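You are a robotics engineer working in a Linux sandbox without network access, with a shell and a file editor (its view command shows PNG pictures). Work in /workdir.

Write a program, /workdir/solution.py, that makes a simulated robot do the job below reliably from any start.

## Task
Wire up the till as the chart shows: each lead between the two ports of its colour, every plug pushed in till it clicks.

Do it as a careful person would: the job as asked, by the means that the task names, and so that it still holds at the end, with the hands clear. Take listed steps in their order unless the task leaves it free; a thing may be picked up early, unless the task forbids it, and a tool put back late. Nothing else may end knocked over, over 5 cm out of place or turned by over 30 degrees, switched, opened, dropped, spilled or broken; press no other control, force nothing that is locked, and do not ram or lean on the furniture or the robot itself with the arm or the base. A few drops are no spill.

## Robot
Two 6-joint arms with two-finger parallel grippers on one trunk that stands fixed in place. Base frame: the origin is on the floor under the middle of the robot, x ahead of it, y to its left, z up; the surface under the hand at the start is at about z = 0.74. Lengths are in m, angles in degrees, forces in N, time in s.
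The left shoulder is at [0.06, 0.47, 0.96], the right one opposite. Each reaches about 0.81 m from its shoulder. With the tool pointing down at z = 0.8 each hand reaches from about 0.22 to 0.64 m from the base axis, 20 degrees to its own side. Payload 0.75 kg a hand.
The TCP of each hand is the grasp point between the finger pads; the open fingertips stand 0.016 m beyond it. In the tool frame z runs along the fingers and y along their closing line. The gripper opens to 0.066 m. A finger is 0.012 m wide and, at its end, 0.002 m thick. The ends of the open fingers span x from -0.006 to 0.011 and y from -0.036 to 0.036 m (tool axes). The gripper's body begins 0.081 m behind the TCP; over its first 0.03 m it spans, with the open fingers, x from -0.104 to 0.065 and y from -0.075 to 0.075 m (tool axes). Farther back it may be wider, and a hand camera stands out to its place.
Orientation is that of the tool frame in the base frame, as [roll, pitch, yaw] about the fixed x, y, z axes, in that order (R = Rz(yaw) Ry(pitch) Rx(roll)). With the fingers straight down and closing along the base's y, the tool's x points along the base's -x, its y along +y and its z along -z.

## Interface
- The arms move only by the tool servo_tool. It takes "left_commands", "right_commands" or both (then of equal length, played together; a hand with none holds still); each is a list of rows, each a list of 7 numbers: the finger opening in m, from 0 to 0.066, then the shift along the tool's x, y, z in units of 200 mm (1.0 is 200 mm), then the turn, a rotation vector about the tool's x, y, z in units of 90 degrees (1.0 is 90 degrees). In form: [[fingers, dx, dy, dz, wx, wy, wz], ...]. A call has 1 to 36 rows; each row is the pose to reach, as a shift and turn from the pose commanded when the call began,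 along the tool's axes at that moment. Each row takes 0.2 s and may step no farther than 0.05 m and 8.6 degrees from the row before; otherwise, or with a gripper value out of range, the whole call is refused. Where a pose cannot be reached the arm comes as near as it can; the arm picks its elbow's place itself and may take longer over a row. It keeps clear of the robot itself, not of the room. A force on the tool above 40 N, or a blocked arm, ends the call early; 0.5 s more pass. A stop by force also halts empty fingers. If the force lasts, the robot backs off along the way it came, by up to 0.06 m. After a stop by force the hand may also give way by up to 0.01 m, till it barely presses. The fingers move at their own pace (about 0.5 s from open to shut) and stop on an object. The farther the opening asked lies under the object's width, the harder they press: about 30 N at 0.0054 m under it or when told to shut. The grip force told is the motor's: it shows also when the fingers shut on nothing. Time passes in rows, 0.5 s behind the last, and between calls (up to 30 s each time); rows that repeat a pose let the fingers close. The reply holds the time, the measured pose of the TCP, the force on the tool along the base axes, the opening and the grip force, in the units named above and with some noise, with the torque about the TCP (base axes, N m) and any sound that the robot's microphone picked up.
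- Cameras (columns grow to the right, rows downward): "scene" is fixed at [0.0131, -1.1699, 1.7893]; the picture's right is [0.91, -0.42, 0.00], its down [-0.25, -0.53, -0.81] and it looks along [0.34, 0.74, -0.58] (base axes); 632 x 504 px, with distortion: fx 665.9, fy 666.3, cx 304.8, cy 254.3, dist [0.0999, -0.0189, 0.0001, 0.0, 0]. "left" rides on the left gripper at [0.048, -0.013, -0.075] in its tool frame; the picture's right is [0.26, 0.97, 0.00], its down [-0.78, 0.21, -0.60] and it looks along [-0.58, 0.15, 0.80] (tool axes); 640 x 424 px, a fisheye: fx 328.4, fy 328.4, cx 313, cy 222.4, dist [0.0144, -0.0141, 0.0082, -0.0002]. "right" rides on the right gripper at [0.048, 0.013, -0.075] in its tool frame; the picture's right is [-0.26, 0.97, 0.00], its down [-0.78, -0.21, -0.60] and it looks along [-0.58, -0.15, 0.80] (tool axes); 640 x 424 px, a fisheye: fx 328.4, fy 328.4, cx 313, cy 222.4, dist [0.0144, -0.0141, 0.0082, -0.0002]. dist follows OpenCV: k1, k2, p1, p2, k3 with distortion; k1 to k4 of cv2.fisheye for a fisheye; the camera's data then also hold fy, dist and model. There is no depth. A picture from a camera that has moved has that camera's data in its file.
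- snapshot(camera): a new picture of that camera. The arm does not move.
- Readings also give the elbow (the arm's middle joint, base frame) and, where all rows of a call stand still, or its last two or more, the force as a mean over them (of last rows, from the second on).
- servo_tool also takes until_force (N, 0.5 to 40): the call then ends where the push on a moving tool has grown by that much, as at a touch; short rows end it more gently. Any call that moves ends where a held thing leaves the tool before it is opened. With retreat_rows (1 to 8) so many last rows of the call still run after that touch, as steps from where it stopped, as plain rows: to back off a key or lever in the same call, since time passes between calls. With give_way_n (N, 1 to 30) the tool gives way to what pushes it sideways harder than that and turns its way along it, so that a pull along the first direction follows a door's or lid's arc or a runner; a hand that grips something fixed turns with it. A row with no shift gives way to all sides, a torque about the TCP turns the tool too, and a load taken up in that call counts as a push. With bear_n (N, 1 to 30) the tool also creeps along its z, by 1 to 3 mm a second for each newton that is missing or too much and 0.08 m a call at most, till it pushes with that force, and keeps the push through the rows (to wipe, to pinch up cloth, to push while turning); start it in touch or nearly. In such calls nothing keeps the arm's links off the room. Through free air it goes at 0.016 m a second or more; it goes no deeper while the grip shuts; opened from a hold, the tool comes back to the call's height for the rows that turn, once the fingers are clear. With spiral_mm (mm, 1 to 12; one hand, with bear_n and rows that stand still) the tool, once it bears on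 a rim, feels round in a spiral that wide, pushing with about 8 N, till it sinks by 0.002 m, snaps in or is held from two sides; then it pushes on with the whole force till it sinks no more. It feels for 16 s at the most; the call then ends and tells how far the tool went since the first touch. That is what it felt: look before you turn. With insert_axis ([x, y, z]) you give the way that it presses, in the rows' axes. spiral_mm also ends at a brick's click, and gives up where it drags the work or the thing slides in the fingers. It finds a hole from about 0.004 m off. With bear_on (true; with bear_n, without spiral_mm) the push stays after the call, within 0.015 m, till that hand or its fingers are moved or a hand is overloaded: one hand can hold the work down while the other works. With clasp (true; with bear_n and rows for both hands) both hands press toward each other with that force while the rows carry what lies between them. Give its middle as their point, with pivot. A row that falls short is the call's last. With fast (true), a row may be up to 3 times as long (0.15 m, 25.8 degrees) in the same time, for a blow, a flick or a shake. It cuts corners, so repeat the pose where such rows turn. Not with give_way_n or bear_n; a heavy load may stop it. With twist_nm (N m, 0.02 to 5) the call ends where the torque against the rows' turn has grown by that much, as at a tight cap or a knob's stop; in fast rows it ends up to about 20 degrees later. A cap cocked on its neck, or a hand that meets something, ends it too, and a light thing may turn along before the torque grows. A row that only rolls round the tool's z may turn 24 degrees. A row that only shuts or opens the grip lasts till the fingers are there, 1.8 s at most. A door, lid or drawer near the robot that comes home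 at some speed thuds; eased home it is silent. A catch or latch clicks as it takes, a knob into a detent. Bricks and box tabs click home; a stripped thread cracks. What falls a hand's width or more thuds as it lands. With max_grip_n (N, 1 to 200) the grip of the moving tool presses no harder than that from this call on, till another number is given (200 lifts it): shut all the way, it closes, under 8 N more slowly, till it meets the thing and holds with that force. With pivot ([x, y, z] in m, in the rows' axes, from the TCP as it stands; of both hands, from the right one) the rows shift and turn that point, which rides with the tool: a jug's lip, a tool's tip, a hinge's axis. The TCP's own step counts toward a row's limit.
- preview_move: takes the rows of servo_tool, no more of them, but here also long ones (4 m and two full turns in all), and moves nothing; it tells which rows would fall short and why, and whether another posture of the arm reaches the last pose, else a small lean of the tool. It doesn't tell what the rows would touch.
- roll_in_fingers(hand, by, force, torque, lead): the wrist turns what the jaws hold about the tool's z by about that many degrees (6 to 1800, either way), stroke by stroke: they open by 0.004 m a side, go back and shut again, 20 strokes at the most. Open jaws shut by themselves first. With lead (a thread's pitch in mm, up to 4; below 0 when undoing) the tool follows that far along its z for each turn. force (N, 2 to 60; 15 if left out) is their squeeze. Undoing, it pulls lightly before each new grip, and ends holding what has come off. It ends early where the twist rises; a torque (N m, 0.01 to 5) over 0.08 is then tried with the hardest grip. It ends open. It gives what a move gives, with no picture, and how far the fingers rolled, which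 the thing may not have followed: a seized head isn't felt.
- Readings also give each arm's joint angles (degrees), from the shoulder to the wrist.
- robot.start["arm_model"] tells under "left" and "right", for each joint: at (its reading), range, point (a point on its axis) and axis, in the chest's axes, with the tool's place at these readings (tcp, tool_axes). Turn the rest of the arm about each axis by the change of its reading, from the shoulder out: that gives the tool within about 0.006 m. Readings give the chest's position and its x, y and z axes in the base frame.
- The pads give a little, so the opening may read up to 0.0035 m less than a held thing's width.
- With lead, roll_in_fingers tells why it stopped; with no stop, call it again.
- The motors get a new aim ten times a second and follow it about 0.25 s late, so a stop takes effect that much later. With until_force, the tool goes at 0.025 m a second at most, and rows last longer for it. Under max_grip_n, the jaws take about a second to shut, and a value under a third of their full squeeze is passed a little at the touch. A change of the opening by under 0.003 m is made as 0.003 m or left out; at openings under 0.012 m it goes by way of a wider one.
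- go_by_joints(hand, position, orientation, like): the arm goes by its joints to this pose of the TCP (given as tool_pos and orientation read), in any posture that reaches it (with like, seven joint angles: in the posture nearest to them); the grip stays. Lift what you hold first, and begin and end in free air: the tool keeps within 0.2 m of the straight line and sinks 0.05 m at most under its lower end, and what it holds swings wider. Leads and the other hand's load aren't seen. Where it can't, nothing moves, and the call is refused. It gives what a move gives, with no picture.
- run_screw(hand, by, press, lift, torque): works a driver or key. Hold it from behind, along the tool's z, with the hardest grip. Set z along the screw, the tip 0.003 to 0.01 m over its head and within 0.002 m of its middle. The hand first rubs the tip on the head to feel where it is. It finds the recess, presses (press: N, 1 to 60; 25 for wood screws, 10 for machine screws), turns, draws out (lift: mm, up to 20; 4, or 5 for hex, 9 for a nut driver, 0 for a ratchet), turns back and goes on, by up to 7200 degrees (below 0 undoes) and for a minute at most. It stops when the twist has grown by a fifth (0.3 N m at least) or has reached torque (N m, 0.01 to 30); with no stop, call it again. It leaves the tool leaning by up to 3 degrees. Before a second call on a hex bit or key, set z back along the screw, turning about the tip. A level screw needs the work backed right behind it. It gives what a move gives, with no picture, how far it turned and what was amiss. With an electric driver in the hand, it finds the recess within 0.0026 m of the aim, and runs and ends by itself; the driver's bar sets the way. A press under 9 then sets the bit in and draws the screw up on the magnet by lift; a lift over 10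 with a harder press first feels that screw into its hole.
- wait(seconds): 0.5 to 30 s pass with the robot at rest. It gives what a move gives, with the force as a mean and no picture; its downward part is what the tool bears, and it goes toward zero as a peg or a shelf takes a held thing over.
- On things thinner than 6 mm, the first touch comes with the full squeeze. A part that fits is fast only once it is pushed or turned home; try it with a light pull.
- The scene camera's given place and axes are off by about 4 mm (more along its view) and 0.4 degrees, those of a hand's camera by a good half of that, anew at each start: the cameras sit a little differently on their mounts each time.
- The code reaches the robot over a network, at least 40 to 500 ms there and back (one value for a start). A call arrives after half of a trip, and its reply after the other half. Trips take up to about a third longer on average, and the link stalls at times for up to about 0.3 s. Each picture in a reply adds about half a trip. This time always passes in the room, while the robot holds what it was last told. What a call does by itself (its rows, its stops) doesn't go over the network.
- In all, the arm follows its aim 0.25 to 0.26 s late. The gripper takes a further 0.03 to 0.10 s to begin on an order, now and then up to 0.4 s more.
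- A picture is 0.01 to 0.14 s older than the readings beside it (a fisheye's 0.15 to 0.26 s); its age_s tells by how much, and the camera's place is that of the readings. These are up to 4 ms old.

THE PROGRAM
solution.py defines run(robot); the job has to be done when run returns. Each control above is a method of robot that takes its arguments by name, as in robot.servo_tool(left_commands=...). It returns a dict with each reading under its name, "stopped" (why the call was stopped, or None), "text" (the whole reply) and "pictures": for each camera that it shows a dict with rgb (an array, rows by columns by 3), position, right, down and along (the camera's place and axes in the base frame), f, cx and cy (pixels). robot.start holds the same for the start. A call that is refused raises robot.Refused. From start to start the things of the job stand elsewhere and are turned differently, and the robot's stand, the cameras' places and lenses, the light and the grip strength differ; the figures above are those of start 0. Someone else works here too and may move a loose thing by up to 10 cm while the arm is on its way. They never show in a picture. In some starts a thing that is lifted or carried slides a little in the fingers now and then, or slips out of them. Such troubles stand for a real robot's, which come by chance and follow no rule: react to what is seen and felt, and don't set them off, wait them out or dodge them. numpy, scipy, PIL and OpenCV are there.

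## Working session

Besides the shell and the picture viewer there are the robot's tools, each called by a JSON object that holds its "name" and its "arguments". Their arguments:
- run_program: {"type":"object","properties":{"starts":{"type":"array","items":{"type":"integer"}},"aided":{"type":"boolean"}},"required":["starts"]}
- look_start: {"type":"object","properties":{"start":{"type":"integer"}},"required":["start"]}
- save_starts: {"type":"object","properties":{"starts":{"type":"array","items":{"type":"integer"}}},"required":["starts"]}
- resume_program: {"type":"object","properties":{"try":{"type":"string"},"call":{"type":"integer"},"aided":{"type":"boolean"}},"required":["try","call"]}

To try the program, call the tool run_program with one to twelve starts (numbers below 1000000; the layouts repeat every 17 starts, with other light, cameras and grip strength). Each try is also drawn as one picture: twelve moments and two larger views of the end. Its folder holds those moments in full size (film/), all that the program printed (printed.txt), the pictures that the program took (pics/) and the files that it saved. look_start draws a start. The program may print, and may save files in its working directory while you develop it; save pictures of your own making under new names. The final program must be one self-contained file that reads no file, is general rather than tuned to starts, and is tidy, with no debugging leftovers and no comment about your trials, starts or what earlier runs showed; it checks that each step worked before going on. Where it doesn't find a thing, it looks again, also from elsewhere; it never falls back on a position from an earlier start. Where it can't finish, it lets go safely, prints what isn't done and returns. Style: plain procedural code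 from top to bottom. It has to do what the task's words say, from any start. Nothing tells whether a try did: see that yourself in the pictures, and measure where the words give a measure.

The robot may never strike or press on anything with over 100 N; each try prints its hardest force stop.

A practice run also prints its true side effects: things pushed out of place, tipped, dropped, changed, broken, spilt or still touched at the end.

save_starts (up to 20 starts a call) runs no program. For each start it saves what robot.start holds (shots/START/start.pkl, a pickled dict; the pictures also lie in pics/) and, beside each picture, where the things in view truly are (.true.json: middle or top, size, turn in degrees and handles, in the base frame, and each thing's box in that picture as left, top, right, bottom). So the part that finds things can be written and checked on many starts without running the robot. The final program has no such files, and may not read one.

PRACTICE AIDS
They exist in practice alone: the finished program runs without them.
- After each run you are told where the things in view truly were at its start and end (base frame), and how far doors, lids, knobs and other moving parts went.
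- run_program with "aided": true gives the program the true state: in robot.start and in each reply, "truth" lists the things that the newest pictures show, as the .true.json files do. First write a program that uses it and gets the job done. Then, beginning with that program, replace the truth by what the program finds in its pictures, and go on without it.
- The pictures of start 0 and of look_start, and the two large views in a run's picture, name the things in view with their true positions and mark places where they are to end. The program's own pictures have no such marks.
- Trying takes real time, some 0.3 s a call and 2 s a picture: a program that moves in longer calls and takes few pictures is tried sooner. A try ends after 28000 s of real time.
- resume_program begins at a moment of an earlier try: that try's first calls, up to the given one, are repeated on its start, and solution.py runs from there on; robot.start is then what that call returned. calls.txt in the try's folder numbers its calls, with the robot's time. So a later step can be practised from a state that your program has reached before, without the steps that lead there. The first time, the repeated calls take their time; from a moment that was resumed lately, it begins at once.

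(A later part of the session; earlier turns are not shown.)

View /workdir/out/m_scene0.png

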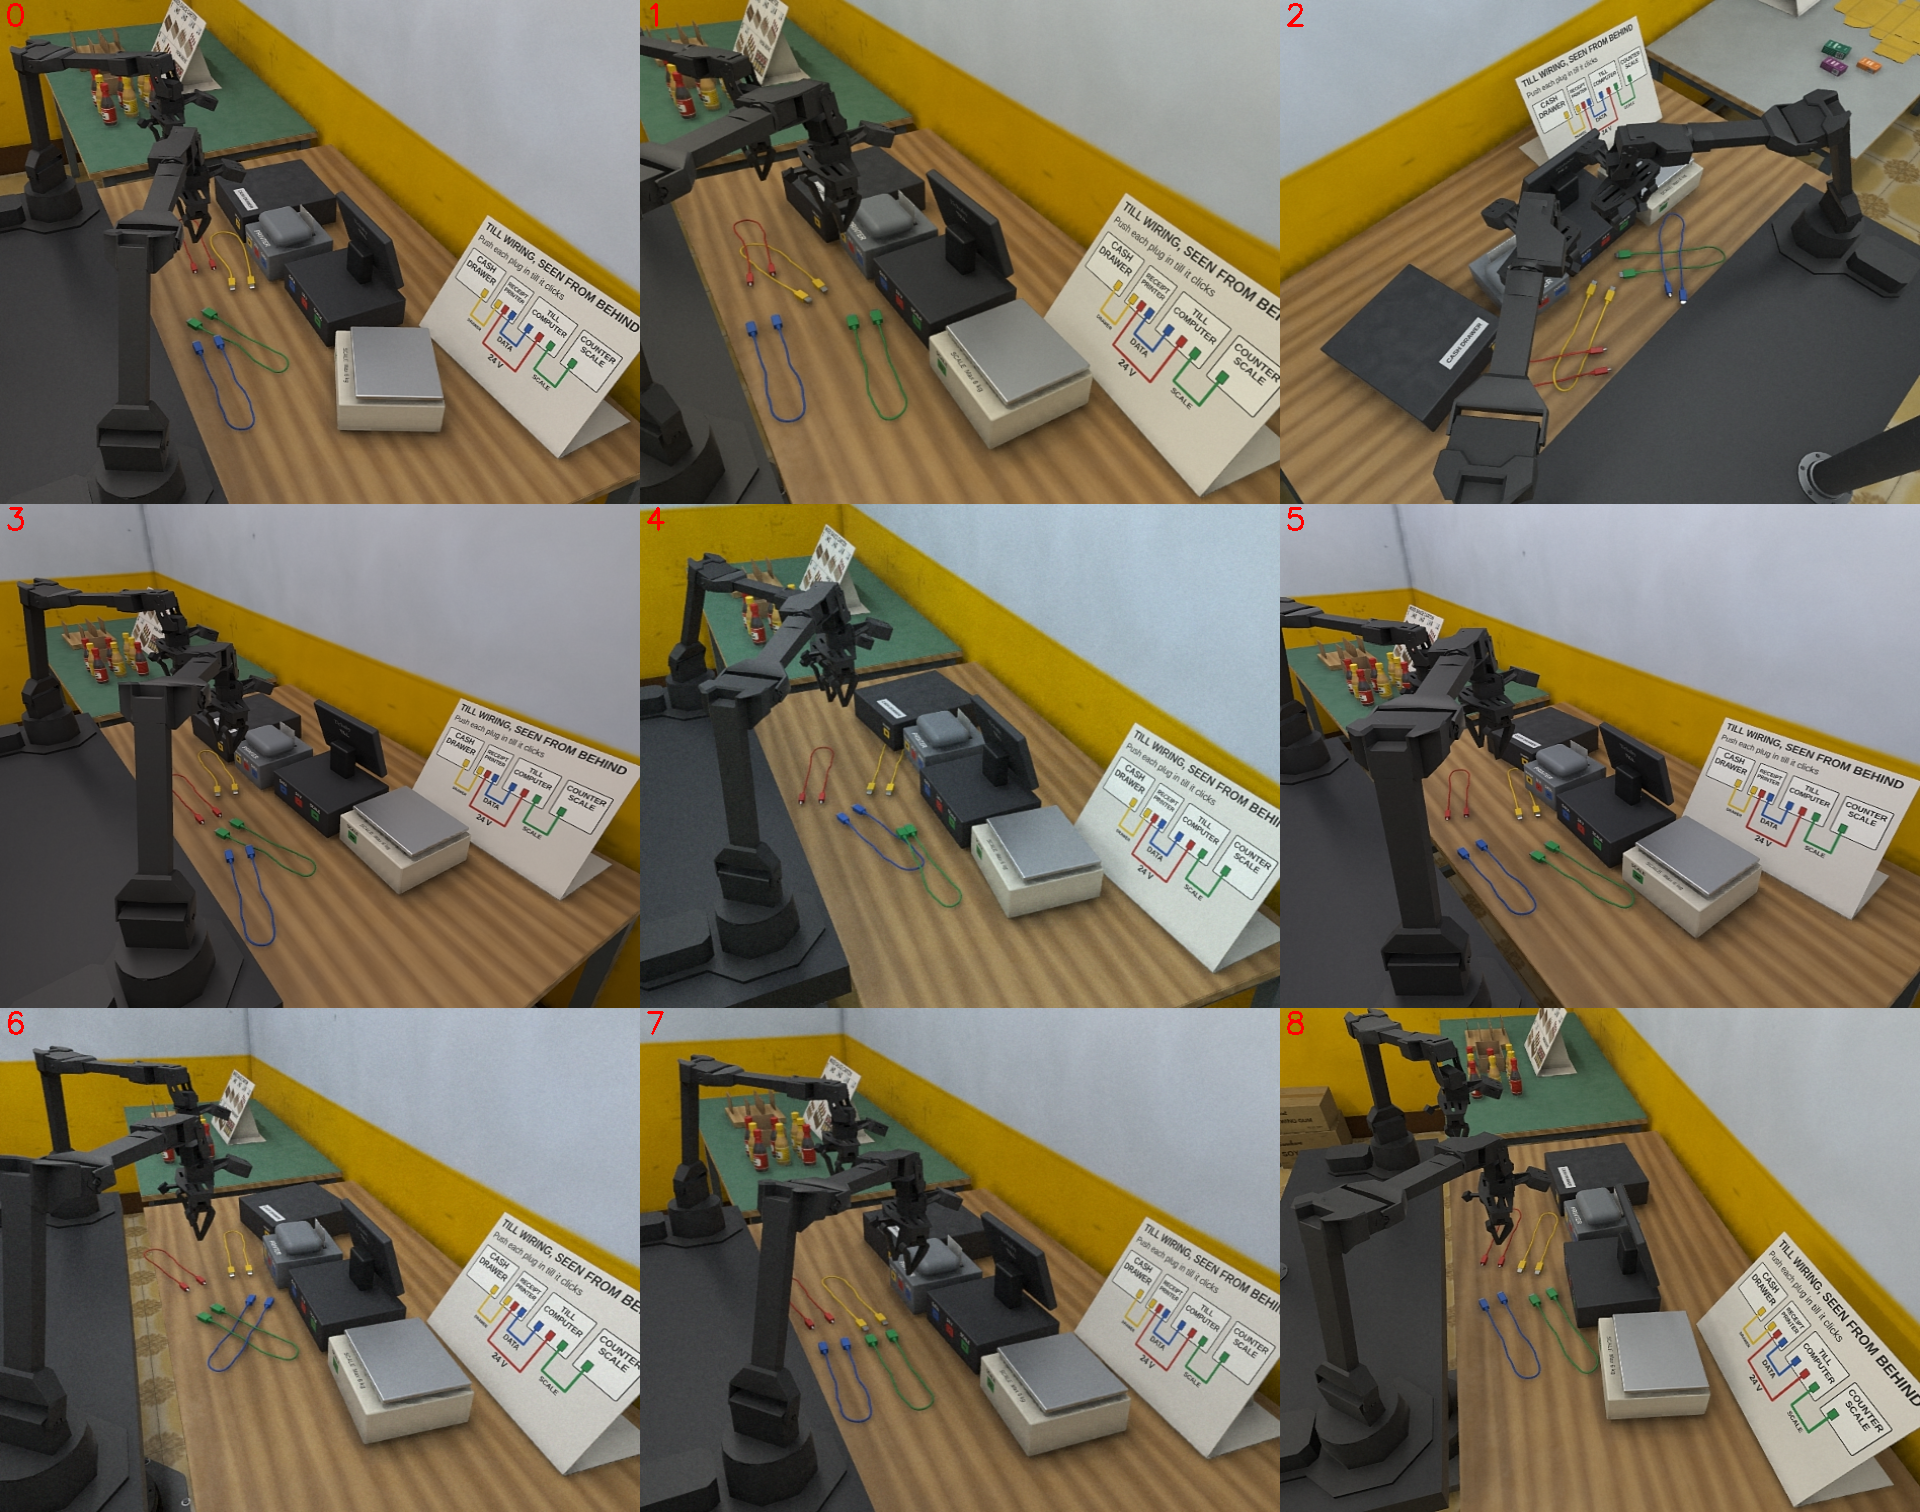

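View /workdir/out/m_scene1.png

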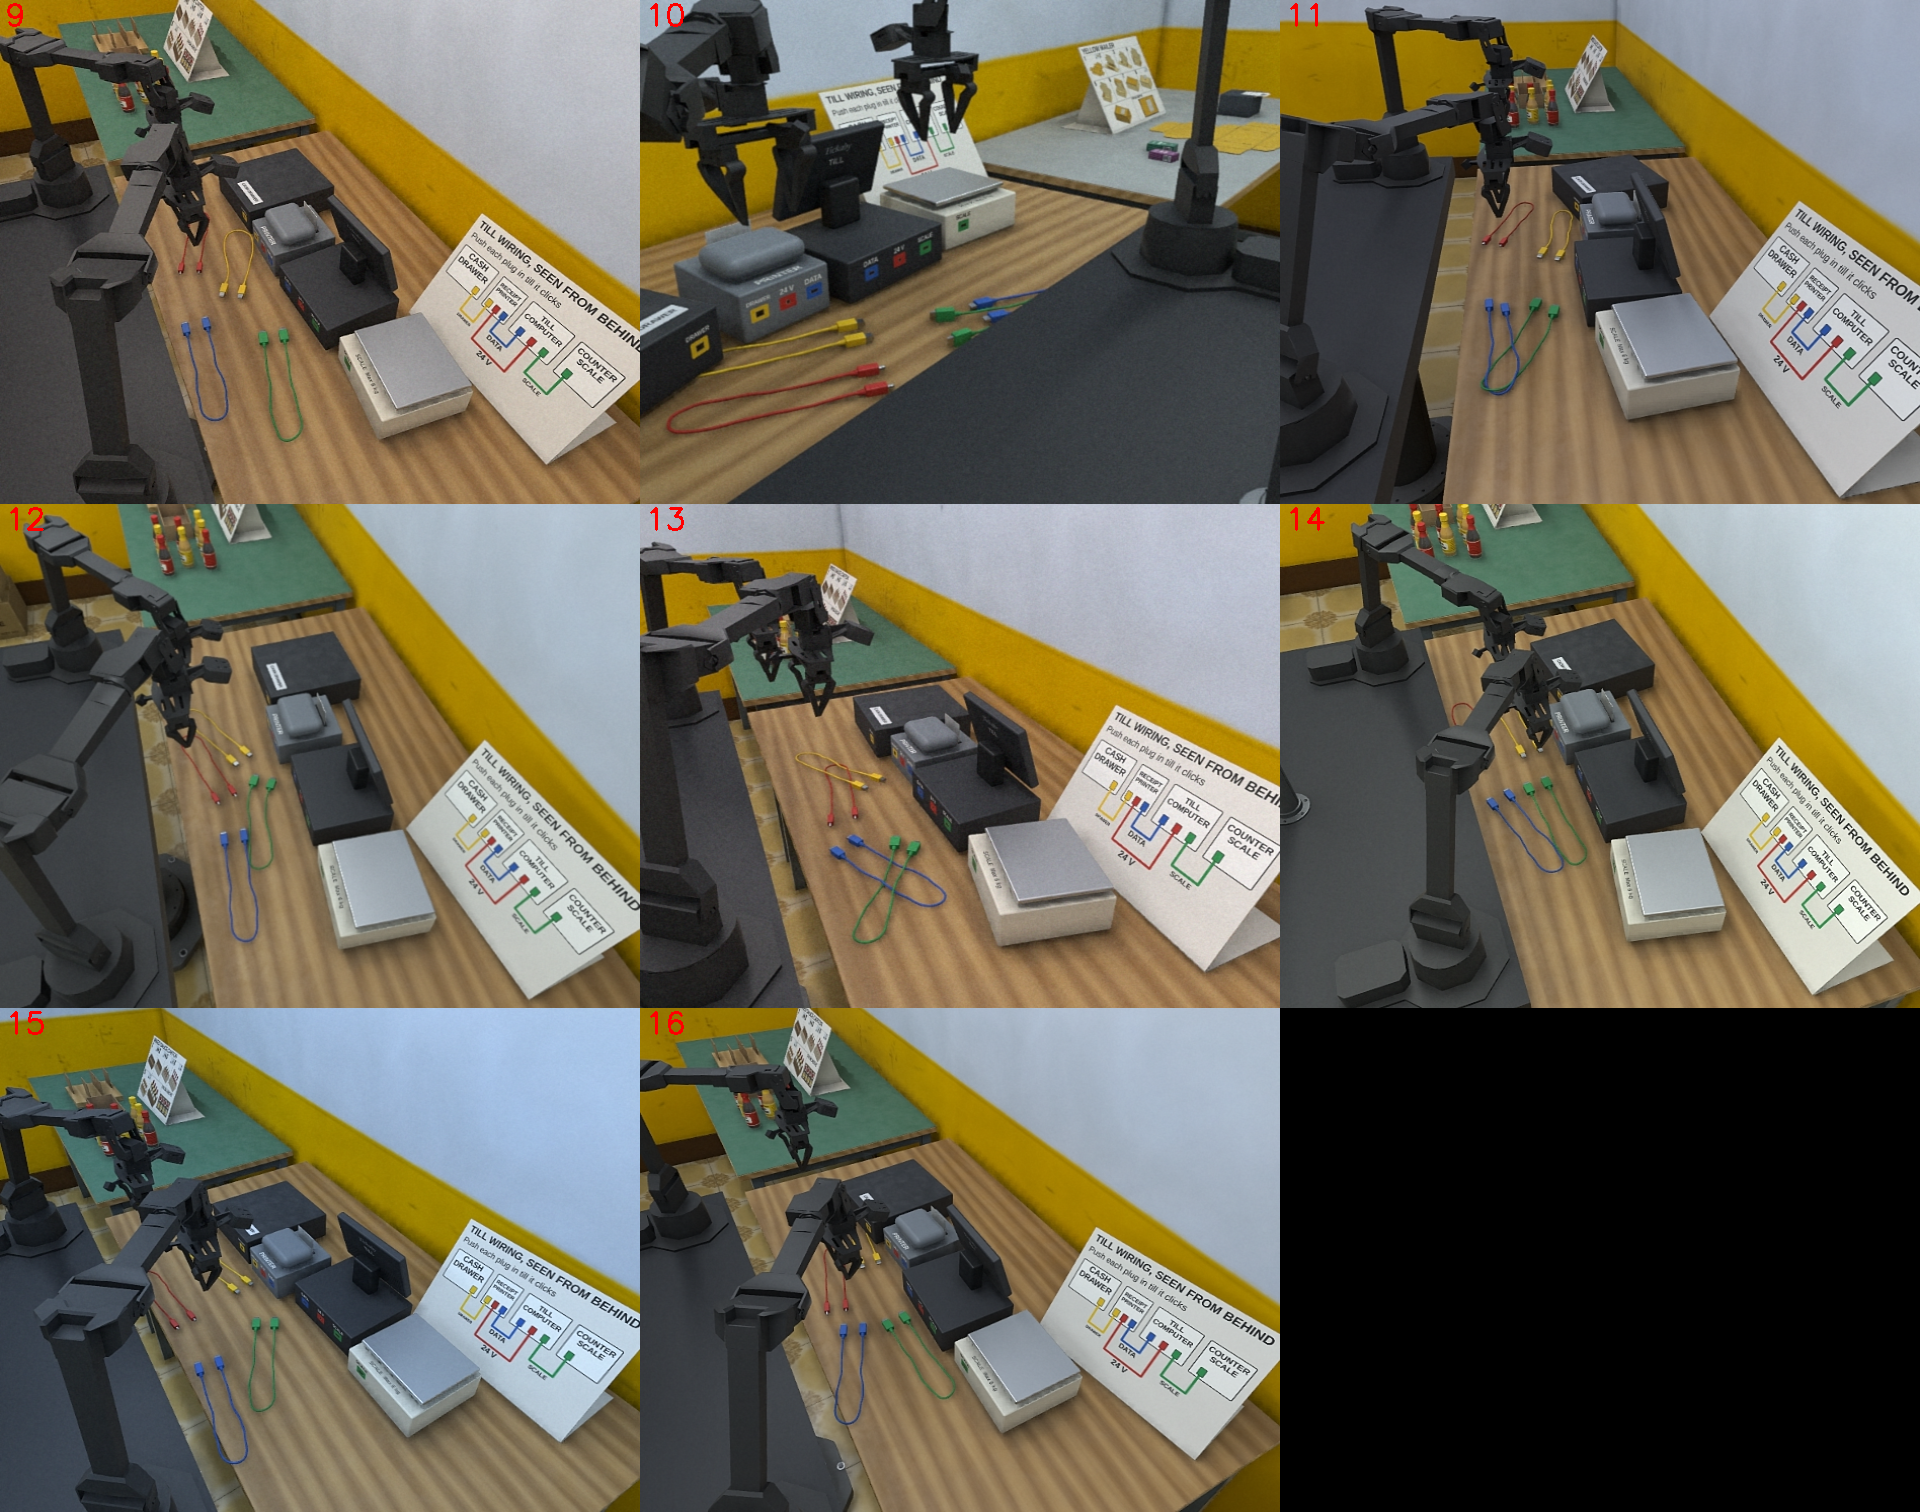

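View /workdir/out/m_left0.png

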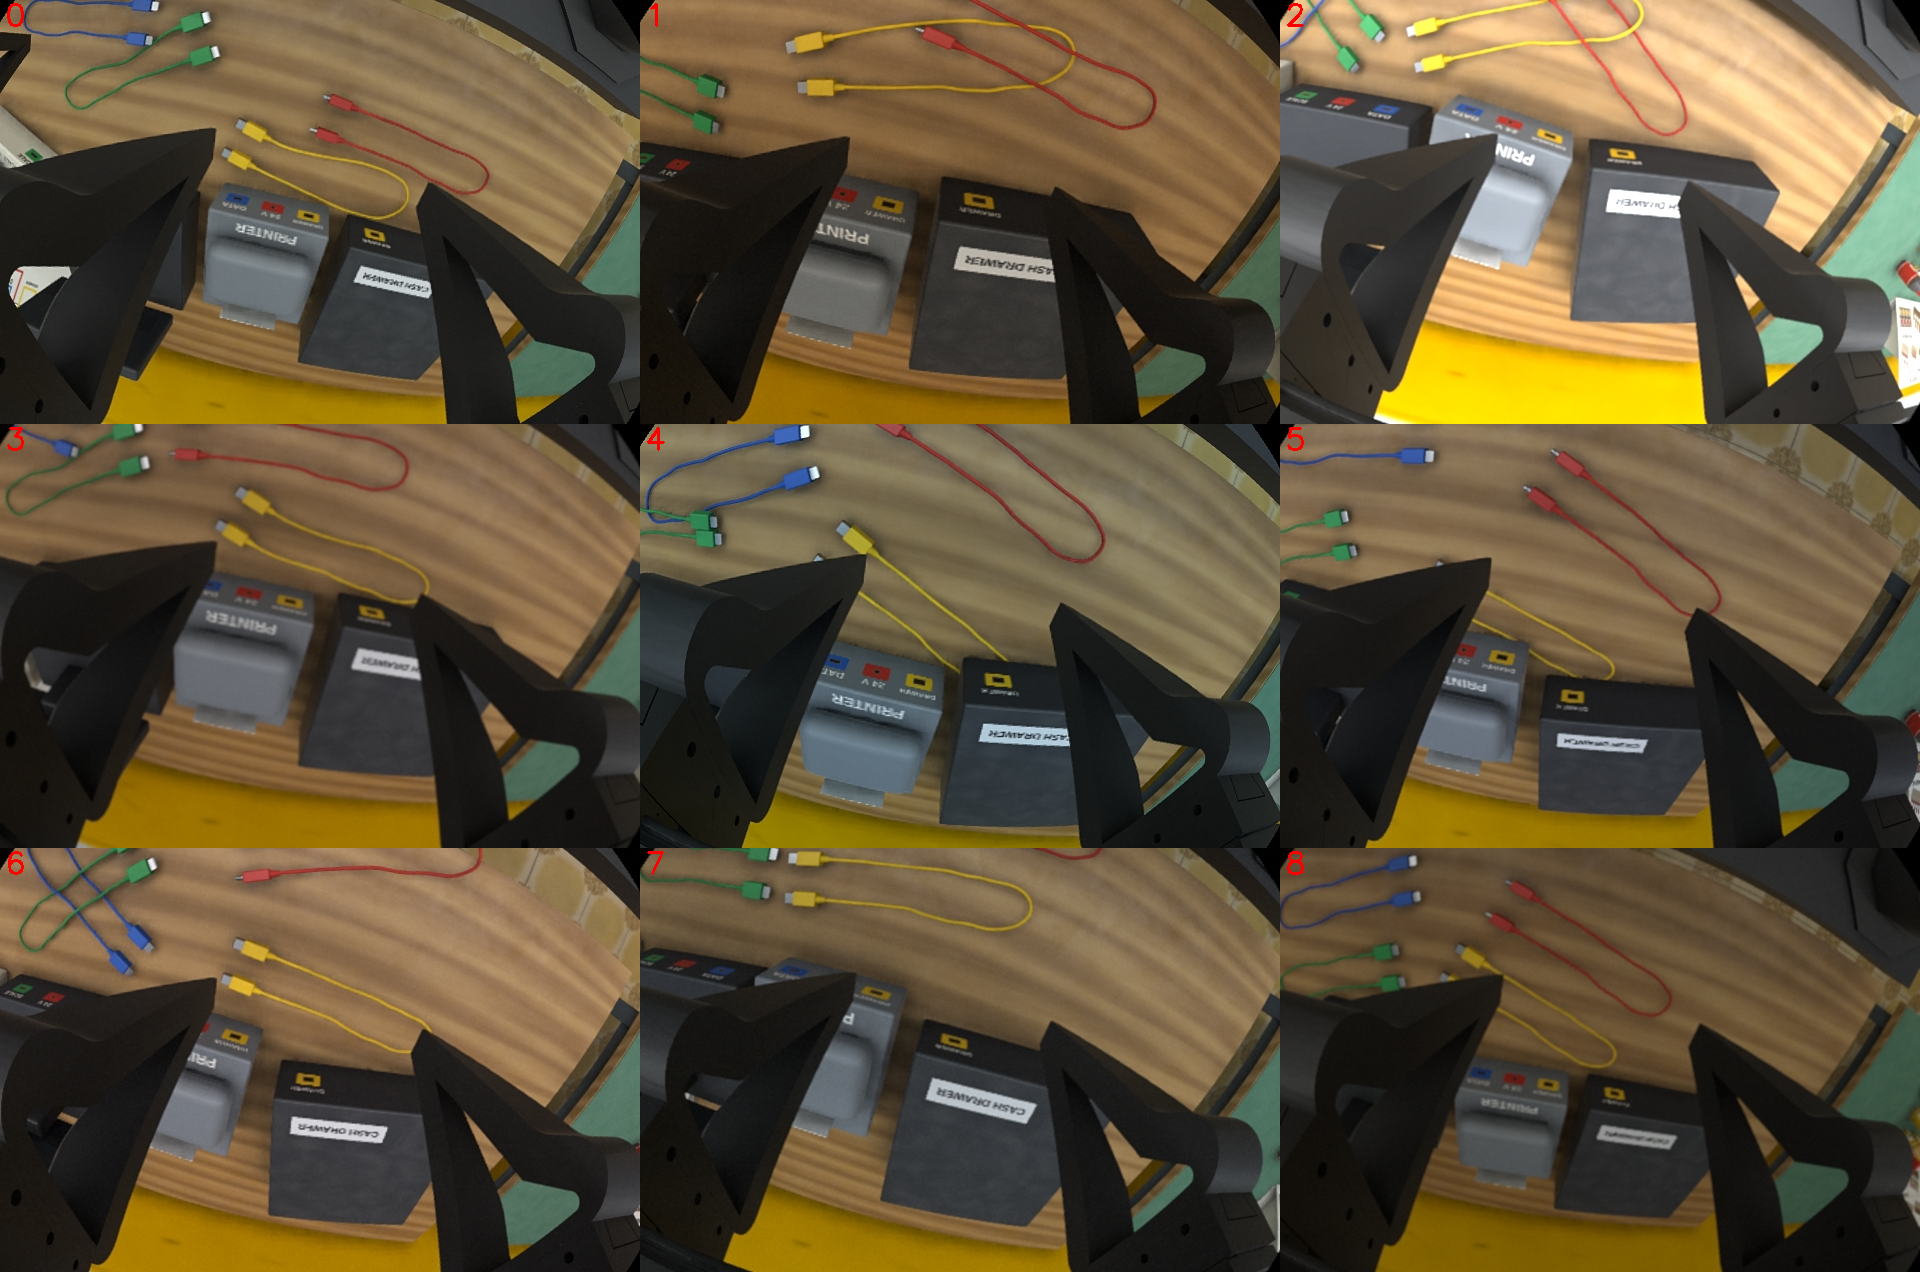

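```bash
cd /workdir; python3 -c "
import json
for s in range(17):
    th={}
    for c in ['scene','left','right']:
        for t in json.load(open(f'shots/{s}/pics/000_{c}.true.json'))['things']:
            th[(t['name'],tuple(t['centre']))]=t
    print('==',s)
    for k,t in sorted(th.items()):
        if 'lead' in k[0]: continue
        print('  ',t['name'][:8],t['centre'],t['yaw'], t['tilt'] if 'plug' in t['name'] and t['tilt']!=90 else '', t['size'] if s<2 else '',end=';')
    print()
"

```

```text
== 0
   blue plu [0.259, -0.089, 0.746] -1.0  [0.017, 0.013, 0.049];   blue plu [0.307, -0.09, 0.746] -1.0  [0.017, 0.013, 0.049];   green pl [0.276, -0.01, 0.746] 26.0  [0.021, 0.013, 0.049];   green pl [0.319, 0.011, 0.746] 26.0  [0.021, 0.013, 0.049];   receipt  [0.582, 0.152, 0.807] -90.0  [0.16, 0.18, 0.135];   red plug [0.338, 0.202, 0.746] 174.0  [0.013, 0.013, 0.05];   red plug [0.386, 0.197, 0.746] 175.0  [0.013, 0.013, 0.05];   till com [0.619, -0.083, 0.868] -90.0  [0.24, 0.2, 0.256];   yellow p [0.405, 0.101, 0.746] 164.0  [0.017, 0.013, 0.053];   yellow p [0.451, 0.087, 0.746] 164.0  [0.017, 0.013, 0.053];
== 1
   blue plu [0.233, -0.124, 0.746] -5.0  [0.017, 0.013, 0.049];   blue plu [0.281, -0.128, 0.746] -5.0  [0.017, 0.013, 0.049];   cash dra [0.594, 0.224, 0.785] -85.0  [0.25, 0.284, 0.09];   counter  [0.59, -0.486, 0.788] -91.0  [0.21, 0.2, 0.096];   green pl [0.412, -0.204, 0.746] -12.0  [0.021, 0.013, 0.049];   green pl [0.459, -0.214, 0.746] -12.0  [0.021, 0.013, 0.049];   receipt  [0.58, -0.01, 0.807] -90.0  [0.16, 0.18, 0.135];   red plug [0.271, 0.036, 0.747] 168.0  [0.013, 0.013, 0.05];   red plug [0.322, 0.048, 0.746] 171.0  [0.013, 0.013, 0.05];   till com [0.602, -0.231, 0.868] -88.0  [0.24, 0.2, 0.256];   yellow p [0.35, -0.076, 0.746] -160.0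  [0.017, 0.013, 0.053];   yellow p [0.394, -0.057, 0.746] -171.0  [0.017, 0.013, 0.053];
== 2
   blue plu [0.211, -0.171, 0.747] 42.0 89 ;   blue plu [0.248, -0.16, 0.749] 156.0  ;   cash dra [0.544, 0.341, 0.785] -79.0  ;   counter  [0.503, -0.384, 0.788] -92.0  ;   green pl [0.346, -0.127, 0.746] -37.0  ;   green pl [0.393, -0.163, 0.746] -39.0  ;   receipt  [0.512, 0.083, 0.807] -95.0  ;   red plug [0.223, 0.107, 0.747] 145.0 89 ;   red plug [0.263, 0.079, 0.748] 142.0 88 ;   till com [0.54, -0.14, 0.868] -90.0  ;   yellow p [0.338, -0.047, 0.746] -157.0  ;   yellow p [0.382, -0.028, 0.746] -157.0  ;
== 3
   blue plu [0.281, -0.194, 0.746] -16.0  ;   blue plu [0.327, -0.207, 0.746] -16.0  ;   cash dra [0.6, 0.324, 0.785] -88.0  ;   green pl [0.304, -0.111, 0.746] 18.0  ;   green pl [0.35, -0.096, 0.746] 18.0  ;   receipt  [0.562, 0.084, 0.807] -90.0  ;   red plug [0.28, -0.024, 0.746] -178.0  ;   red plug [0.328, -0.022, 0.746] -178.0  ;   till com [0.599, -0.146, 0.868] -88.0  ;   yellow p [0.371, 0.068, 0.746] 158.0  ;   yellow p [0.416, 0.05, 0.746] 158.0  ;
== 4
   blue plu [0.304, -0.099, 0.746] 15.0  ;   blue plu [0.348, -0.079, 0.746] 25.0  ;   cash dra [0.638, 0.286, 0.785] -82.0  ;   green pl [0.409, -0.21, 0.749] -1.0 86 ;   green pl [0.431, -0.204, 0.746] 3.0  ;   receipt  [0.626, 0.045, 0.807] -91.0  ;   red plug [0.236, 0.022, 0.746] 159.0  ;   red plug [0.28, 0.004, 0.746] 159.0  ;   till com [0.608, -0.189, 0.868] -89.0  ;   yellow p [0.402, -0.003, 0.746] 151.0  ;   yellow p [0.444, -0.026, 0.746] 151.0  ;
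== 5
   blue plu [0.271, -0.048, 0.746] 1.0  ;   blue plu [0.319, -0.047, 0.746] 1.0  ;   green pl [0.403, -0.169, 0.746] 12.0  ;   green pl [0.45, -0.159, 0.746] 12.0  ;   receipt  [0.63, 0.04, 0.808] -90.0  ;   red plug [0.307, 0.126, 0.746] 154.0  ;   red plug [0.35, 0.105, 0.746] 154.0  ;   till com [0.618, -0.191, 0.868] -94.0  ;   yellow p [0.457, 0.013, 0.746] 157.0  ;   yellow p [0.501, -0.006, 0.746] 157.0  ;
== 6
   blue plu [0.449, -0.019, 0.746] -35.0  ;   blue plu [0.489, -0.047, 0.746] -35.0  ;   cash dra [0.69, 0.348, 0.785] -80.0  ;   green pl [0.33, -0.055, 0.747] 34.0 88 ;   green pl [0.366, -0.03, 0.747] 33.0 89 ;   receipt  [0.619, 0.083, 0.807] -93.0  ;   red plug [0.303, 0.097, 0.746] -159.0  ;   red plug [0.348, 0.114, 0.746] -159.0  ;   till com [0.645, -0.144, 0.868] -91.0  ;   yellow p [0.433, 0.132, 0.746] 173.0  ;   yellow p [0.48, 0.126, 0.746] 173.0  ;
== 7
   blue plu [0.239, -0.054, 0.746] -4.0  ;   blue plu [0.287, -0.057, 0.746] -4.0  ;   cash dra [0.631, 0.317, 0.785] -88.0  ;   counter  [0.584, -0.413, 0.788] -93.0  ;   green pl [0.341, -0.067, 0.746] 0.0  ;   green pl [0.389, -0.067, 0.746] 0.0  ;   receipt  [0.555, 0.078, 0.807] -90.0  ;   red plug [0.235, 0.052, 0.746] -172.0  ;   red plug [0.283, 0.059, 0.746] -172.0  ;   till com [0.592, -0.145, 0.868] -87.0  ;   yellow p [0.341, 0.002, 0.746] -173.0  ;   yellow p [0.389, 0.007, 0.746] -173.0  ;
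== 8
   blue plu [0.262, -0.125, 0.746] 15.0  ;   blue plu [0.309, -0.112, 0.746] 15.0  ;   counter  [0.595, -0.409, 0.788] -99.0  ;   green pl [0.387, -0.139, 0.746] 15.0  ;   green pl [0.433, -0.126, 0.746] 15.0  ;   receipt  [0.616, 0.09, 0.807] -87.0  ;   red plug [0.275, 0.044, 0.746] 160.0  ;   red plug [0.32, 0.027, 0.746] 160.0  ;   till com [0.579, -0.139, 0.868] -93.0  ;   yellow p [0.372, -0.003, 0.746] 157.0  ;   yellow p [0.416, -0.022, 0.746] 157.0  ;
== 9
   blue plu [0.231, -0.063, 0.746] -6.0  ;   blue plu [0.279, -0.068, 0.746] -6.0  ;   green pl [0.386, -0.168, 0.746] -15.0  ;   green pl [0.432, -0.181, 0.746] -15.0  ;   receipt  [0.58, 0.09, 0.807] -90.0  ;   red plug [0.275, 0.147, 0.746] 157.0  ;   red plug [0.32, 0.129, 0.746] 157.0  ;   till com [0.596, -0.135, 0.868] -87.0  ;   yellow p [0.352, 0.024, 0.746] 148.0  ;   yellow p [0.393, -0.002, 0.746] 148.0  ;
== 10
   blue plu [0.275, -0.283, 0.746] -28.0  ;   blue plu [0.32, -0.305, 0.746] -23.0  ;   cash dra [0.62, 0.208, 0.785] -77.0  ;   green pl [0.276, -0.189, 0.75] -31.0  ;   green pl [0.34, -0.23, 0.75] -40.0  ;   receipt  [0.606, -0.07, 0.807] -93.0  ;   red plug [0.287, -0.019, 0.746] 148.0  ;   red plug [0.327, -0.044, 0.746] 148.0  ;   till com [0.59, -0.29, 0.868] -90.0  ;   yellow p [0.399, -0.093, 0.746] 151.0  ;   yellow p [0.441, -0.116, 0.746] 151.0  ;
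== 11
   blue plu [0.296, -0.099, 0.746] 2.0  ;   blue plu [0.331, -0.121, 0.746] 7.0  ;   cash dra [0.655, 0.403, 0.785] -75.0  ;   counter  [0.621, -0.34, 0.788] -84.0  ;   green pl [0.398, -0.113, 0.746] -22.0  ;   green pl [0.436, -0.145, 0.746] -16.0  ;   receipt  [0.63, 0.14, 0.807] -90.0  ;   red plug [0.284, 0.193, 0.746] 157.0  ;   red plug [0.328, 0.174, 0.746] 157.0  ;   till com [0.602, -0.087, 0.868] -90.0  ;   yellow p [0.429, 0.107, 0.746] 155.0  ;   yellow p [0.472, 0.087, 0.746] 155.0  ;
== 12
   blue plu [0.328, -0.223, 0.746] -6.0  ;   blue plu [0.376, -0.228, 0.746] -6.0  ;   cash dra [0.695, 0.271, 0.785] -90.0  ;   green pl [0.44, -0.07, 0.746] -32.0  ;   green pl [0.481, -0.095, 0.746] -32.0  ;   receipt  [0.615, 0.041, 0.807] -93.0  ;   red plug [0.332, -0.092, 0.746] -167.0  ;   red plug [0.378, -0.081, 0.746] -167.0  ;   yellow p [0.4, 0.021, 0.746] -155.0  ;   yellow p [0.443, 0.042, 0.746] -155.0  ;
== 13
   blue plu [0.312, -0.2, 0.746] 20.0  ;   blue plu [0.356, -0.177, 0.746] 26.0  ;   green pl [0.428, -0.22, 0.747] -27.0 89 ;   green pl [0.456, -0.253, 0.747] -41.0  ;   receipt  [0.635, 0.039, 0.807] -89.0  ;   red plug [0.328, -0.08, 0.746] 163.0  ;   red plug [0.384, -0.076, 0.746] 167.0  ;   till com [0.631, -0.183, 0.868] -89.0  ;   yellow p [0.427, 0.032, 0.747] -150.0  ;   yellow p [0.478, 0.049, 0.746] -147.0  ;
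== 14
   blue plu [0.227, -0.061, 0.746] 16.0  ;   blue plu [0.273, -0.047, 0.746] 16.0  ;   cash dra [0.622, 0.329, 0.785] -83.0  ;   counter  [0.519, -0.426, 0.788] -101.0  ;   green pl [0.324, -0.043, 0.746] 5.0  ;   green pl [0.371, -0.039, 0.746] 5.0  ;   receipt  [0.525, 0.084, 0.807] -90.0  ;   red plug [0.188, 0.086, 0.746] 176.0  ;   red plug [0.236, 0.083, 0.746] 176.0  ;   till com [0.547, -0.145, 0.868] -91.0  ;   yellow p [0.339, 0.093, 0.746] -174.0  ;   yellow p [0.386, 0.098, 0.746] -174.0  ;
== 15
   blue plu [0.27, -0.151, 0.746] -9.0  ;   blue plu [0.317, -0.158, 0.746] -9.0  ;   green pl [0.448, -0.093, 0.746] -30.0  ;   green pl [0.49, -0.117, 0.746] -30.0  ;   receipt  [0.63, 0.04, 0.807] -90.0  ;   red plug [0.269, 0.021, 0.746] -173.0  ;   red plug [0.317, 0.026, 0.746] -173.0  ;   till com [0.683, -0.187, 0.868] -87.0  ;   yellow p [0.455, 0.065, 0.746] -168.0  ;   yellow p [0.502, 0.074, 0.746] -168.0  ;
== 16
   blue plu [0.32, -0.027, 0.746] -23.0  ;   blue plu [0.364, -0.046, 0.746] -23.0  ;   cash dra [0.653, 0.378, 0.785] -86.0  ;   counter  [0.618, -0.345, 0.788] -91.0  ;   green pl [0.425, -0.066, 0.746] 3.0  ;   green pl [0.473, -0.063, 0.746] 3.0  ;   receipt  [0.632, 0.141, 0.807] -87.0  ;   red plug [0.309, 0.068, 0.746] 163.0  ;   red plug [0.355, 0.054, 0.746] 163.0  ;   till com [0.61, -0.089, 0.868] -92.0  ;   yellow p [0.452, 0.193, 0.746] 171.0  ;   yellow p [0.499, 0.185, 0.746] 171.0  ;
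```

```bash
cd /workdir; cat > dev/cam.py <<'E'
import numpy as np, cv2
from scipy.spatial.transform import Rotation as Rot
def camR(p):
    R=np.array([p['right'],p['down'],p['along']],float).T
    u,_,v=np.linalg.svd(R); return u@v
def proj_c(p,X):
    X=np.atleast_2d(X).astype(float); d=p['dist']
    if p['model']=='fisheye':
        r=np.hypot(X[:,0],X[:,1])+1e-12; th=np.arctan2(r,X[:,2])
        t2=th*th; td=th*(1+t2*(d[0]+t2*(d[1]+t2*(d[2]+t2*d[3]))))
        return np.c_[p['cx']+p['f']*td*X[:,0]/r,p['cy']+p['fy']*td*X[:,1]/r]
    x=X[:,0]/X[:,2];y=X[:,1]/X[:,2];r2=x*x+y*y;k=1+r2*(d[0]+r2*(d[1]+r2*d[4]))
    return np.c_[p['cx']+p['f']*(x*k+2*d[2]*x*y+d[3]*(r2+2*x*x)),p['cy']+p['fy']*(y*k+d[2]*(r2+2*y*y)+2*d[3]*x*y)]
def proj(p,X):
    return proj_c(p,(np.atleast_2d(X)-p['position'])@camR(p))
E
cat > dev/err0.py <<'E'
import sys; sys.path.insert(0,'dev')
from cam import *
import pickle,json
from scipy.optimize import least_squares
for s in range(17):
    d=pickle.load(open(f'shots/{s}/start.pkl','rb'))
    for c in ['scene','left','right']:
        p=d['pictures'][c]
        th=[t for t in json.load(open(f'shots/{s}/pics/000_{c}.true.json'))['things'] if 'plug' in t['name']]
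        if len(th)<3: continue
        X=np.array([t['centre'] for t in th]); uv=np.array([[(t['box'][0]+t['box'][2])/2,(t['box'][1]+t['box'][3])/2] for t in th])
        R=camR(p)
        f=lambda w:(proj_c(p,(X-p['position'])@(Rot.from_rotvec(w).as_matrix()@R))-uv).ravel()
        r=least_squares(f,np.zeros(3))
        print(s,c,p['rgb'].shape,p['f'],p['cx'],p['cy'],len(th),'raw',np.abs(f(np.zeros(3))).mean().round(1),'rot',np.degrees(r.x).round(1),'res',np.abs(r.fun).mean().round(2))
E
python3 dev/err0.py
```

```text
0 scene (504, 632, 3) 665.9 304.8 254.3 8 raw 4.4 rot [-0.6 -0.6  0.2] res 0.32
0 left (424, 640, 3) 328.4 313.0 222.4 8 raw 19.1 rot [-3.9  3.1  0. ] res 0.57Traceback (most recent call last):
  File "/workdir/dev/err0.py", line 11, in <module>
    X=np.array([t['centre'] for t in th]); uv=np.array([[(t['box'][0]+t['box'][2])/2,(t['box'][1]+t['box'][3])/2] for t in th])
                                                          ~^^^^^^^
KeyError: 'box'
```

```bash
cd /workdir; sed -i "s/if 'plug' in t\['name'\]\]/if 'plug' in t['name'] and 'box' in t]/" dev/err0.py; python3 dev/err0.py; cat shots/0/pics/000_right.true.json | head -c 1500
```

```text
0 scene (504, 632, 3) 665.9 304.8 254.3 8 raw 4.4 rot [-0.6 -0.6  0.2] res 0.32
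0 left (424, 640, 3) 328.4 313.0 222.4 8 raw 19.1 rot [-3.9  3.1  0. ] res 0.57
0 right (424, 640, 3) 328.4 313.0 222.4 7 raw 3.1 rot [ 0.4  0.8 -2.6] res 0.89
1 scene (504, 632, 3) 588.7 304.8 254.3 8 raw 2.2 rot [-0.3 -0.1 -0.1] res 0.35
1 left (424, 640, 3) 328.4 313.0 222.4 8 raw 5.3 rot [-1.5  0.6  0.9] res 0.53
1 right (424, 640, 3) 328.4 313.0 222.4 8 raw 6.1 rot [-1.2 -2.   2.8] res 0.65
2 scene (504, 632, 3) 473.5 304.8 254.3 8 raw 3.2 rot [-0.3 -0.6 -0. ] res 0.26
2 left (424, 640, 3) 328.4 313.0 222.4 8 raw 9.2 rot [ 1.1 -0.3  4.1] res 0.29
2 right (424, 640, 3) 328.4 313.0 222.4 8 raw 16.2 rot [-4.1 -0.4 -2.3] res 0.32
3 scene (504, 632, 3) 457.5 304.8 254.3 8 raw 2.8 rot [ 0.1 -0.3 -0.4] res 0.26
3 left (424, 640, 3) 328.4 313.0 222.4 8 raw 3.6 rot [-0.9 -0.5 -0.7] res 0.82
3 right (424, 640, 3) 328.4 313.0 222.4 8 raw 5.9 rot [-0.   1.6 -0.5] res 1.27
4 scene (504, 632, 3) 671.8 304.8 254.3 8 raw 1.9 rot [ 0.2 -0.2  0.1] res 0.39
4 left (424, 640, 3) 328.4 313.0 222.4 8 raw 12.0 rot [-2.5  2.5  1.1] res 3.59
4 right (424, 640, 3) 328.4 313.0 222.4 8 raw 12.3 rot [ 0.5 -3.2 -1.6] res 0.68
5 scene (504, 632, 3) 464.9 304.8 254.3 8 raw 1.8 rot [ 0.4 -0.2 -0. ] res 0.25
5 left (424, 640, 3) 328.4 313.0 222.4 7 raw 3.2 rot [-0.3 -0.3 -0.3] res 2.63
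5 right (424, 640, 3) 328.4 313.0 222.4 7 raw 3.1 rot [-0.9 -0.7  0.8] res 0.41
6 scene (504, 632, 3) 487.5 304.8 254.3 8 raw 1.6 rot [ 0.2 -0.1  0.2] res 0.23
6 left (424, 640, 3) 328.4 313.0 222.4 8 raw 11.1 rot [-3.5  0.5  2.3] res 0.44
6 right (424, 640, 3) 328.4 313.0 222.4 7 raw 6.9 rot [0.6 0.5 2.4] res 1.14
7 scene (504, 632, 3) 678.8 304.8 254.3 8 raw 1.0 rot [-0.1 -0.4  0.1] res 0.25
7 left (424, 640, 3) 328.4 313.0 222.4 8 raw 15.7 rot [-4.2  2.3  3.1] res 0.91
7 right (424, 640, 3) 328.4 313.0 222.4 8 raw 13.3 rot [-1.8  1.7  1.9] res 0.77
8 scene (504, 632, 3) 476.3 304.8 254.3 8 raw 1.3 rot [ 0.3 -0.2  0.1] res 0.27
8 left (424, 640, 3) 328.4 313.0 222.4 8 raw 7.0 rot [ 1.3 -0.   1.8] res 1.58
8 right (424, 640, 3) 328.4 313.0 222.4 7 raw 12.4 rot [-0.   3.4  2.7] res 1.41
9 scene (504, 632, 3) 483.4 304.8 254.3 8 raw 2.8 rot [-0.4 -0.4  0. ] res 0.32
9 left (424, 640, 3) 328.4 313.0 222.4 8 raw 4.3 rot [-1.3  0.6  1.6] res 0.41
9 right (424, 640, 3) 328.4 313.0 222.4 8 raw 14.3 rot [-3.9 -1.9  2.2] res 0.93
10 scene (504, 632, 3) 671.9 304.8 254.3 8 raw 2.8 rot [ 0.3  0.2 -0.2] res 0.27
10 left (424, 640, 3) 328.4 313.0 222.4 8 raw 9.3 rot [2.  2.6 3.5] res 1.98
10 right (424, 640, 3) 328.4 313.0 222.4 8 raw 8.5 rot [ 2.  -1.2  1. ] res 0.44
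11 scene (504, 632, 3) 501.9 304.8 254.3 8 raw 2.8 rot [0.1 0.  0.6] res 0.24
11 left (424, 640, 3) 328.4 313.0 222.4 8 raw 7.4 rot [ 2.1 -1.3 -1.5] res 0.45
11 right (424, 640, 3) 328.4 313.0 222.4 8 raw 7.5 rot [ 1.5 -1.2 -0.5] res 1.6
12 scene (504, 632, 3) 475.8 304.8 254.3 8 raw 3.1 rot [ 0.5 -0.3  0.5] res 0.28
12 left (424, 640, 3) 328.4 313.0 222.4 7 raw 6.8 rot [ 1.  -2.3 -1.1] res 2.03
12 right (424, 640, 3) 328.4 313.0 222.4 8 raw 13.7 rot [-2.3 -3.7  1.2] res 1.32
13 scene (504, 632, 3) 518.5 304.8 254.3 8 raw 3.5 rot [ 0.3 -0.3 -0.3] res 0.23
13 left (424, 640, 3) 328.4 313.0 222.4 8 raw 6.5 rot [-0.9 -1.3 -0.2] res 0.33
13 right (424, 640, 3) 328.4 313.0 222.4 7 raw 5.5 rot [0.6 0.9 1.4] res 0.37
14 scene (504, 632, 3) 644.5 304.8 254.3 6 raw 1.9 rot [-0.2 -0.2  0.1] res 0.33
14 left (424, 640, 3) 328.4 313.0 222.4 8 raw 8.3 rot [-1.9 -1.6 -2.4] res 0.71
14 right (424, 640, 3) 328.4 313.0 222.4 8 raw 6.9 rot [-0.7 -2.7  3.3] res 0.79
15 scene (504, 632, 3) 464.1 304.8 254.3 8 raw 3.1 rot [ 0.4 -0.3  0.6] res 0.27
15 left (424, 640, 3) 328.4 313.0 222.4 6 raw 10.5 rot [-2.6  0.9 -0.2] res 0.5
15 right (424, 640, 3) 328.4 313.0 222.4 7 raw 7.4 rot [ 2.4  1.5 -3.3] res 1.47
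16 scene (504, 632, 3) 473.7 304.8 254.3 8 raw 1.1 rot [-0.2 -0.1  0.3] res 0.4
16 left (424, 640, 3) 328.4 313.0 222.4 8 raw 7.4 rot [-1.7  1.  -0.2] res 0.74
16 right (424, 640, 3) 328.4 313.0 222.4 7 raw 12.6 rot [2.2 1.5 1.9] res 0.81
{"time_s": 0.0, "things": [{"name": "yellow lead", "centre": [0.45, 0.235, 0.743], "corners": [[0.412, 0.124, 0.746], [0.458, 0.111, 0.746], [0.481, 0.324, 0.742], [0.43, 0.33, 0.742]], "top_z": 0.747, "box": [471, 90, 598, 157]}, {"name": "yellow plug", "centre": [0.405, 0.101, 0.746], "size": [0.017, 0.013, 0.053], "yaw": 164.0, "tilt": 90, "foot_top_z": [0.74, 0.753], "box": [435, 121, 476, 133]}, {"name": "yellow plug", "centre": [0.451, 0.087, 0.746], "size": [0.017, 0.013, 0.053], "yaw": 164.0, "tilt": 90, "foot_top_z": [0.74, 0.753]}, {"name": "red lead", "centre": [0.376, 0.342, 0.743], "corners": [[0.341, 0.224, 0.746], [0.388, 0.22, 0.746], [0.401, 0.441, 0.742], [0.369, 0.446, 0.742]], "top_z": 0.747, "box": [521, 24, 653, 132]}, {"name": "red plug", "centre": [0.338, 0.202, 0.746], "size": [0.013, 0.013, 0.05], "yaw": 174.0, "tilt": 90, "foot_top_z": [0.74, 0.753], "box": [502, 53, 541, 78]}, {"name": "red plug", "centre": [0.386, 0.197, 0.746], "size": [0.013, 0.013, 0.05], "yaw": 175.0, "tilt": 90, "foot_top_z": [0.74, 0.753], "box": [503, 91, 539, 113]}, {"name": "blue lead", "centre": [0.28, -0.233, 0.743], "corners": [[0.258, -0.331, 0.742], [0.294, -0.335, 0.742], [0.306, -0.113, 0.746], [0.258, -0.112, 0.746]], "top_z": 0.747, "box": [97, 58, 261, 156]}, {"name": "blue plug", "centre": [0.259, -0.089, 0.746], "size": [0.017, 0.013, 0.049], "yaw": -1.0, "tilt": 90, "foot_top_z": [0.74, 0.753], "box": [242, 41, 289, 65]}, {"name": "blue plug", "centre": [0.30
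```

```bash
cd /workdir; cat > dev/base.py <<'E'
import numpy as np, cv2, pickle, time
from scipy.spatial.transform import Rotation as Rot
def rpy(o): return Rot.from_euler('xyz',o,degrees=True).as_matrix()
DOWN=np.diag([-1.,1,-1])
def toolR(yaw,tilt):
    return Rot.from_euler('z',yaw,degrees=True).as_matrix()@Rot.from_euler('y',-tilt,degrees=True).as_matrix()@DOWN
LOG=[]
S={}
def note(tag,r):
    d={k:v for k,v in r.items()}
    d['pictures']={c:dict(p) for c,p in r.get('pictures',{}).items()}
    d['tag']=tag; d['cmd']={h:(S[h]['p'].copy(),S[h]['R'].copy()) for h in S}
    LOG.append(d); return r
def dump(): pickle.dump(LOG,open('log.pkl','wb'))
def init(robot):
    for h in ('left','right'):
        S[h]=dict(p=np.array(robot.start[h+'_tool_pos']),R=rpy(robot.start[h+'_orientation']),g=0.066)
    note('start',robot.start)
def rows_to(h,p,R,g=None,step=0.04,ang=7,hold=0):
    s=S[h]; g=s['g'] if g is None else g
    d=s['R'].T@(np.array(p)-s['p']); w=Rot.from_matrix(s['R'].T@R).as_rotvec()
    n=int(max(1,np.ceil(np.linalg.norm(d)/step),np.ceil(np.degrees(np.linalg.norm(w))/ang)))
    rows=[[g,*(d*(i/n)/0.2),*(w*(i/n)/(np.pi/2))] for i in range(1,n+1)]
    return [[float(x) for x in r] for r in rows+[rows[-1]]*hold]
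def move(robot,h,p,R,g=None,step=0.04,ang=7,hold=0,tag='move',**kw):
    rows=rows_to(h,p,R,g,step,ang,hold)
    r=robot.servo_tool(**{h+'_commands':rows},**kw)
    S[h].update(p=np.array(p,float),R=R,g=rows[0][0])
    e=np.array(r[h+'_tool_pos'])-S[h]['p']; w=np.degrees(Rot.from_matrix(rpy(r[h+'_orientation'])@R.T).as_rotvec())
    print(tag,h,'t',r['time_s'],'err',(e*1000).round(1),w.round(1),'F',r[h+'_ft_force'],'w',r[h+'_gripper_width'],r['stopped'],list(r['pictures']))
    return note(tag,r)
E
cat > dev/e1.py <<'E'
def run(robot):
    init(robot)
    T={}
    for t in robot.start['truth']: T.setdefault(t['name'],[]).append(t)
    print(T.keys())
    r=move(robot,'left',[0.3,0.3,1.0],toolR(0,0))
    print(r['text']); print(r.keys())
    r=move(robot,'right',[0.36,-0.083,0.86],toolR(0,30))
    r=note('snap',robot.snapshot(camera='right')); print(r['text']); print(r.keys())
    for y,x in [(-0.083,0.42),(-0.083,0.47),(-0.02,0.47),(-0.15,0.47)]:
        move(robot,'right',[x,y,0.80],toolR(0,30),hold=2)
    move(robot,'right',[0.36,-0.15,0.86],toolR(0,30))
    move(robot,'right',[0.40,-0.30,0.82],toolR(-10,30),hold=2)
    move(robot,'right',[0.30,-0.30,0.95],toolR(0,0),hold=2)
    move(robot,'left',[0.36,0.152,0.86],toolR(0,30),hold=2)
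    for y,x in [(0.152,0.40),(0.152,0.45),(0.2,0.45),(0.1,0.45),(0.3,0.45)]:
        move(robot,'left',[x,y,0.80],toolR(0,30),hold=2)
    move(robot,'left',[0.36,0.152,0.86],toolR(0,30),hold=2)
    for n in ('yellow plug','red plug'):
        t=T[n][0]; c=np.array(t['centre'])
        move(robot,'left',c+[0,0,0.1],toolR(t['yaw']-270,30),hold=2)
        move(robot,'left',c+[0,0,0.04],toolR(t['yaw']-270,30),hold=2)
        move(robot,'left',c+[0,0,0.04],toolR(t['yaw']-270+90,20),hold=2)
    move(robot,'left',[0.3,0.3,1.0],toolR(0,0))
    for n in ('blue plug','green plug'):
        t=T[n][0]; c=np.array(t['centre'])
        move(robot,'right',c+[0,0,0.1],toolR(t['yaw']+90,30),hold=2)
        move(robot,'right',c+[0,0,0.04],toolR(t['yaw']+90,30),hold=2)
        move(robot,'right',c+[0,0,0.04],toolR(t['yaw'],20),hold=2)
    dump()
E
cat dev/base.py dev/e1.py > solution.py
```

```text
(no output)
```

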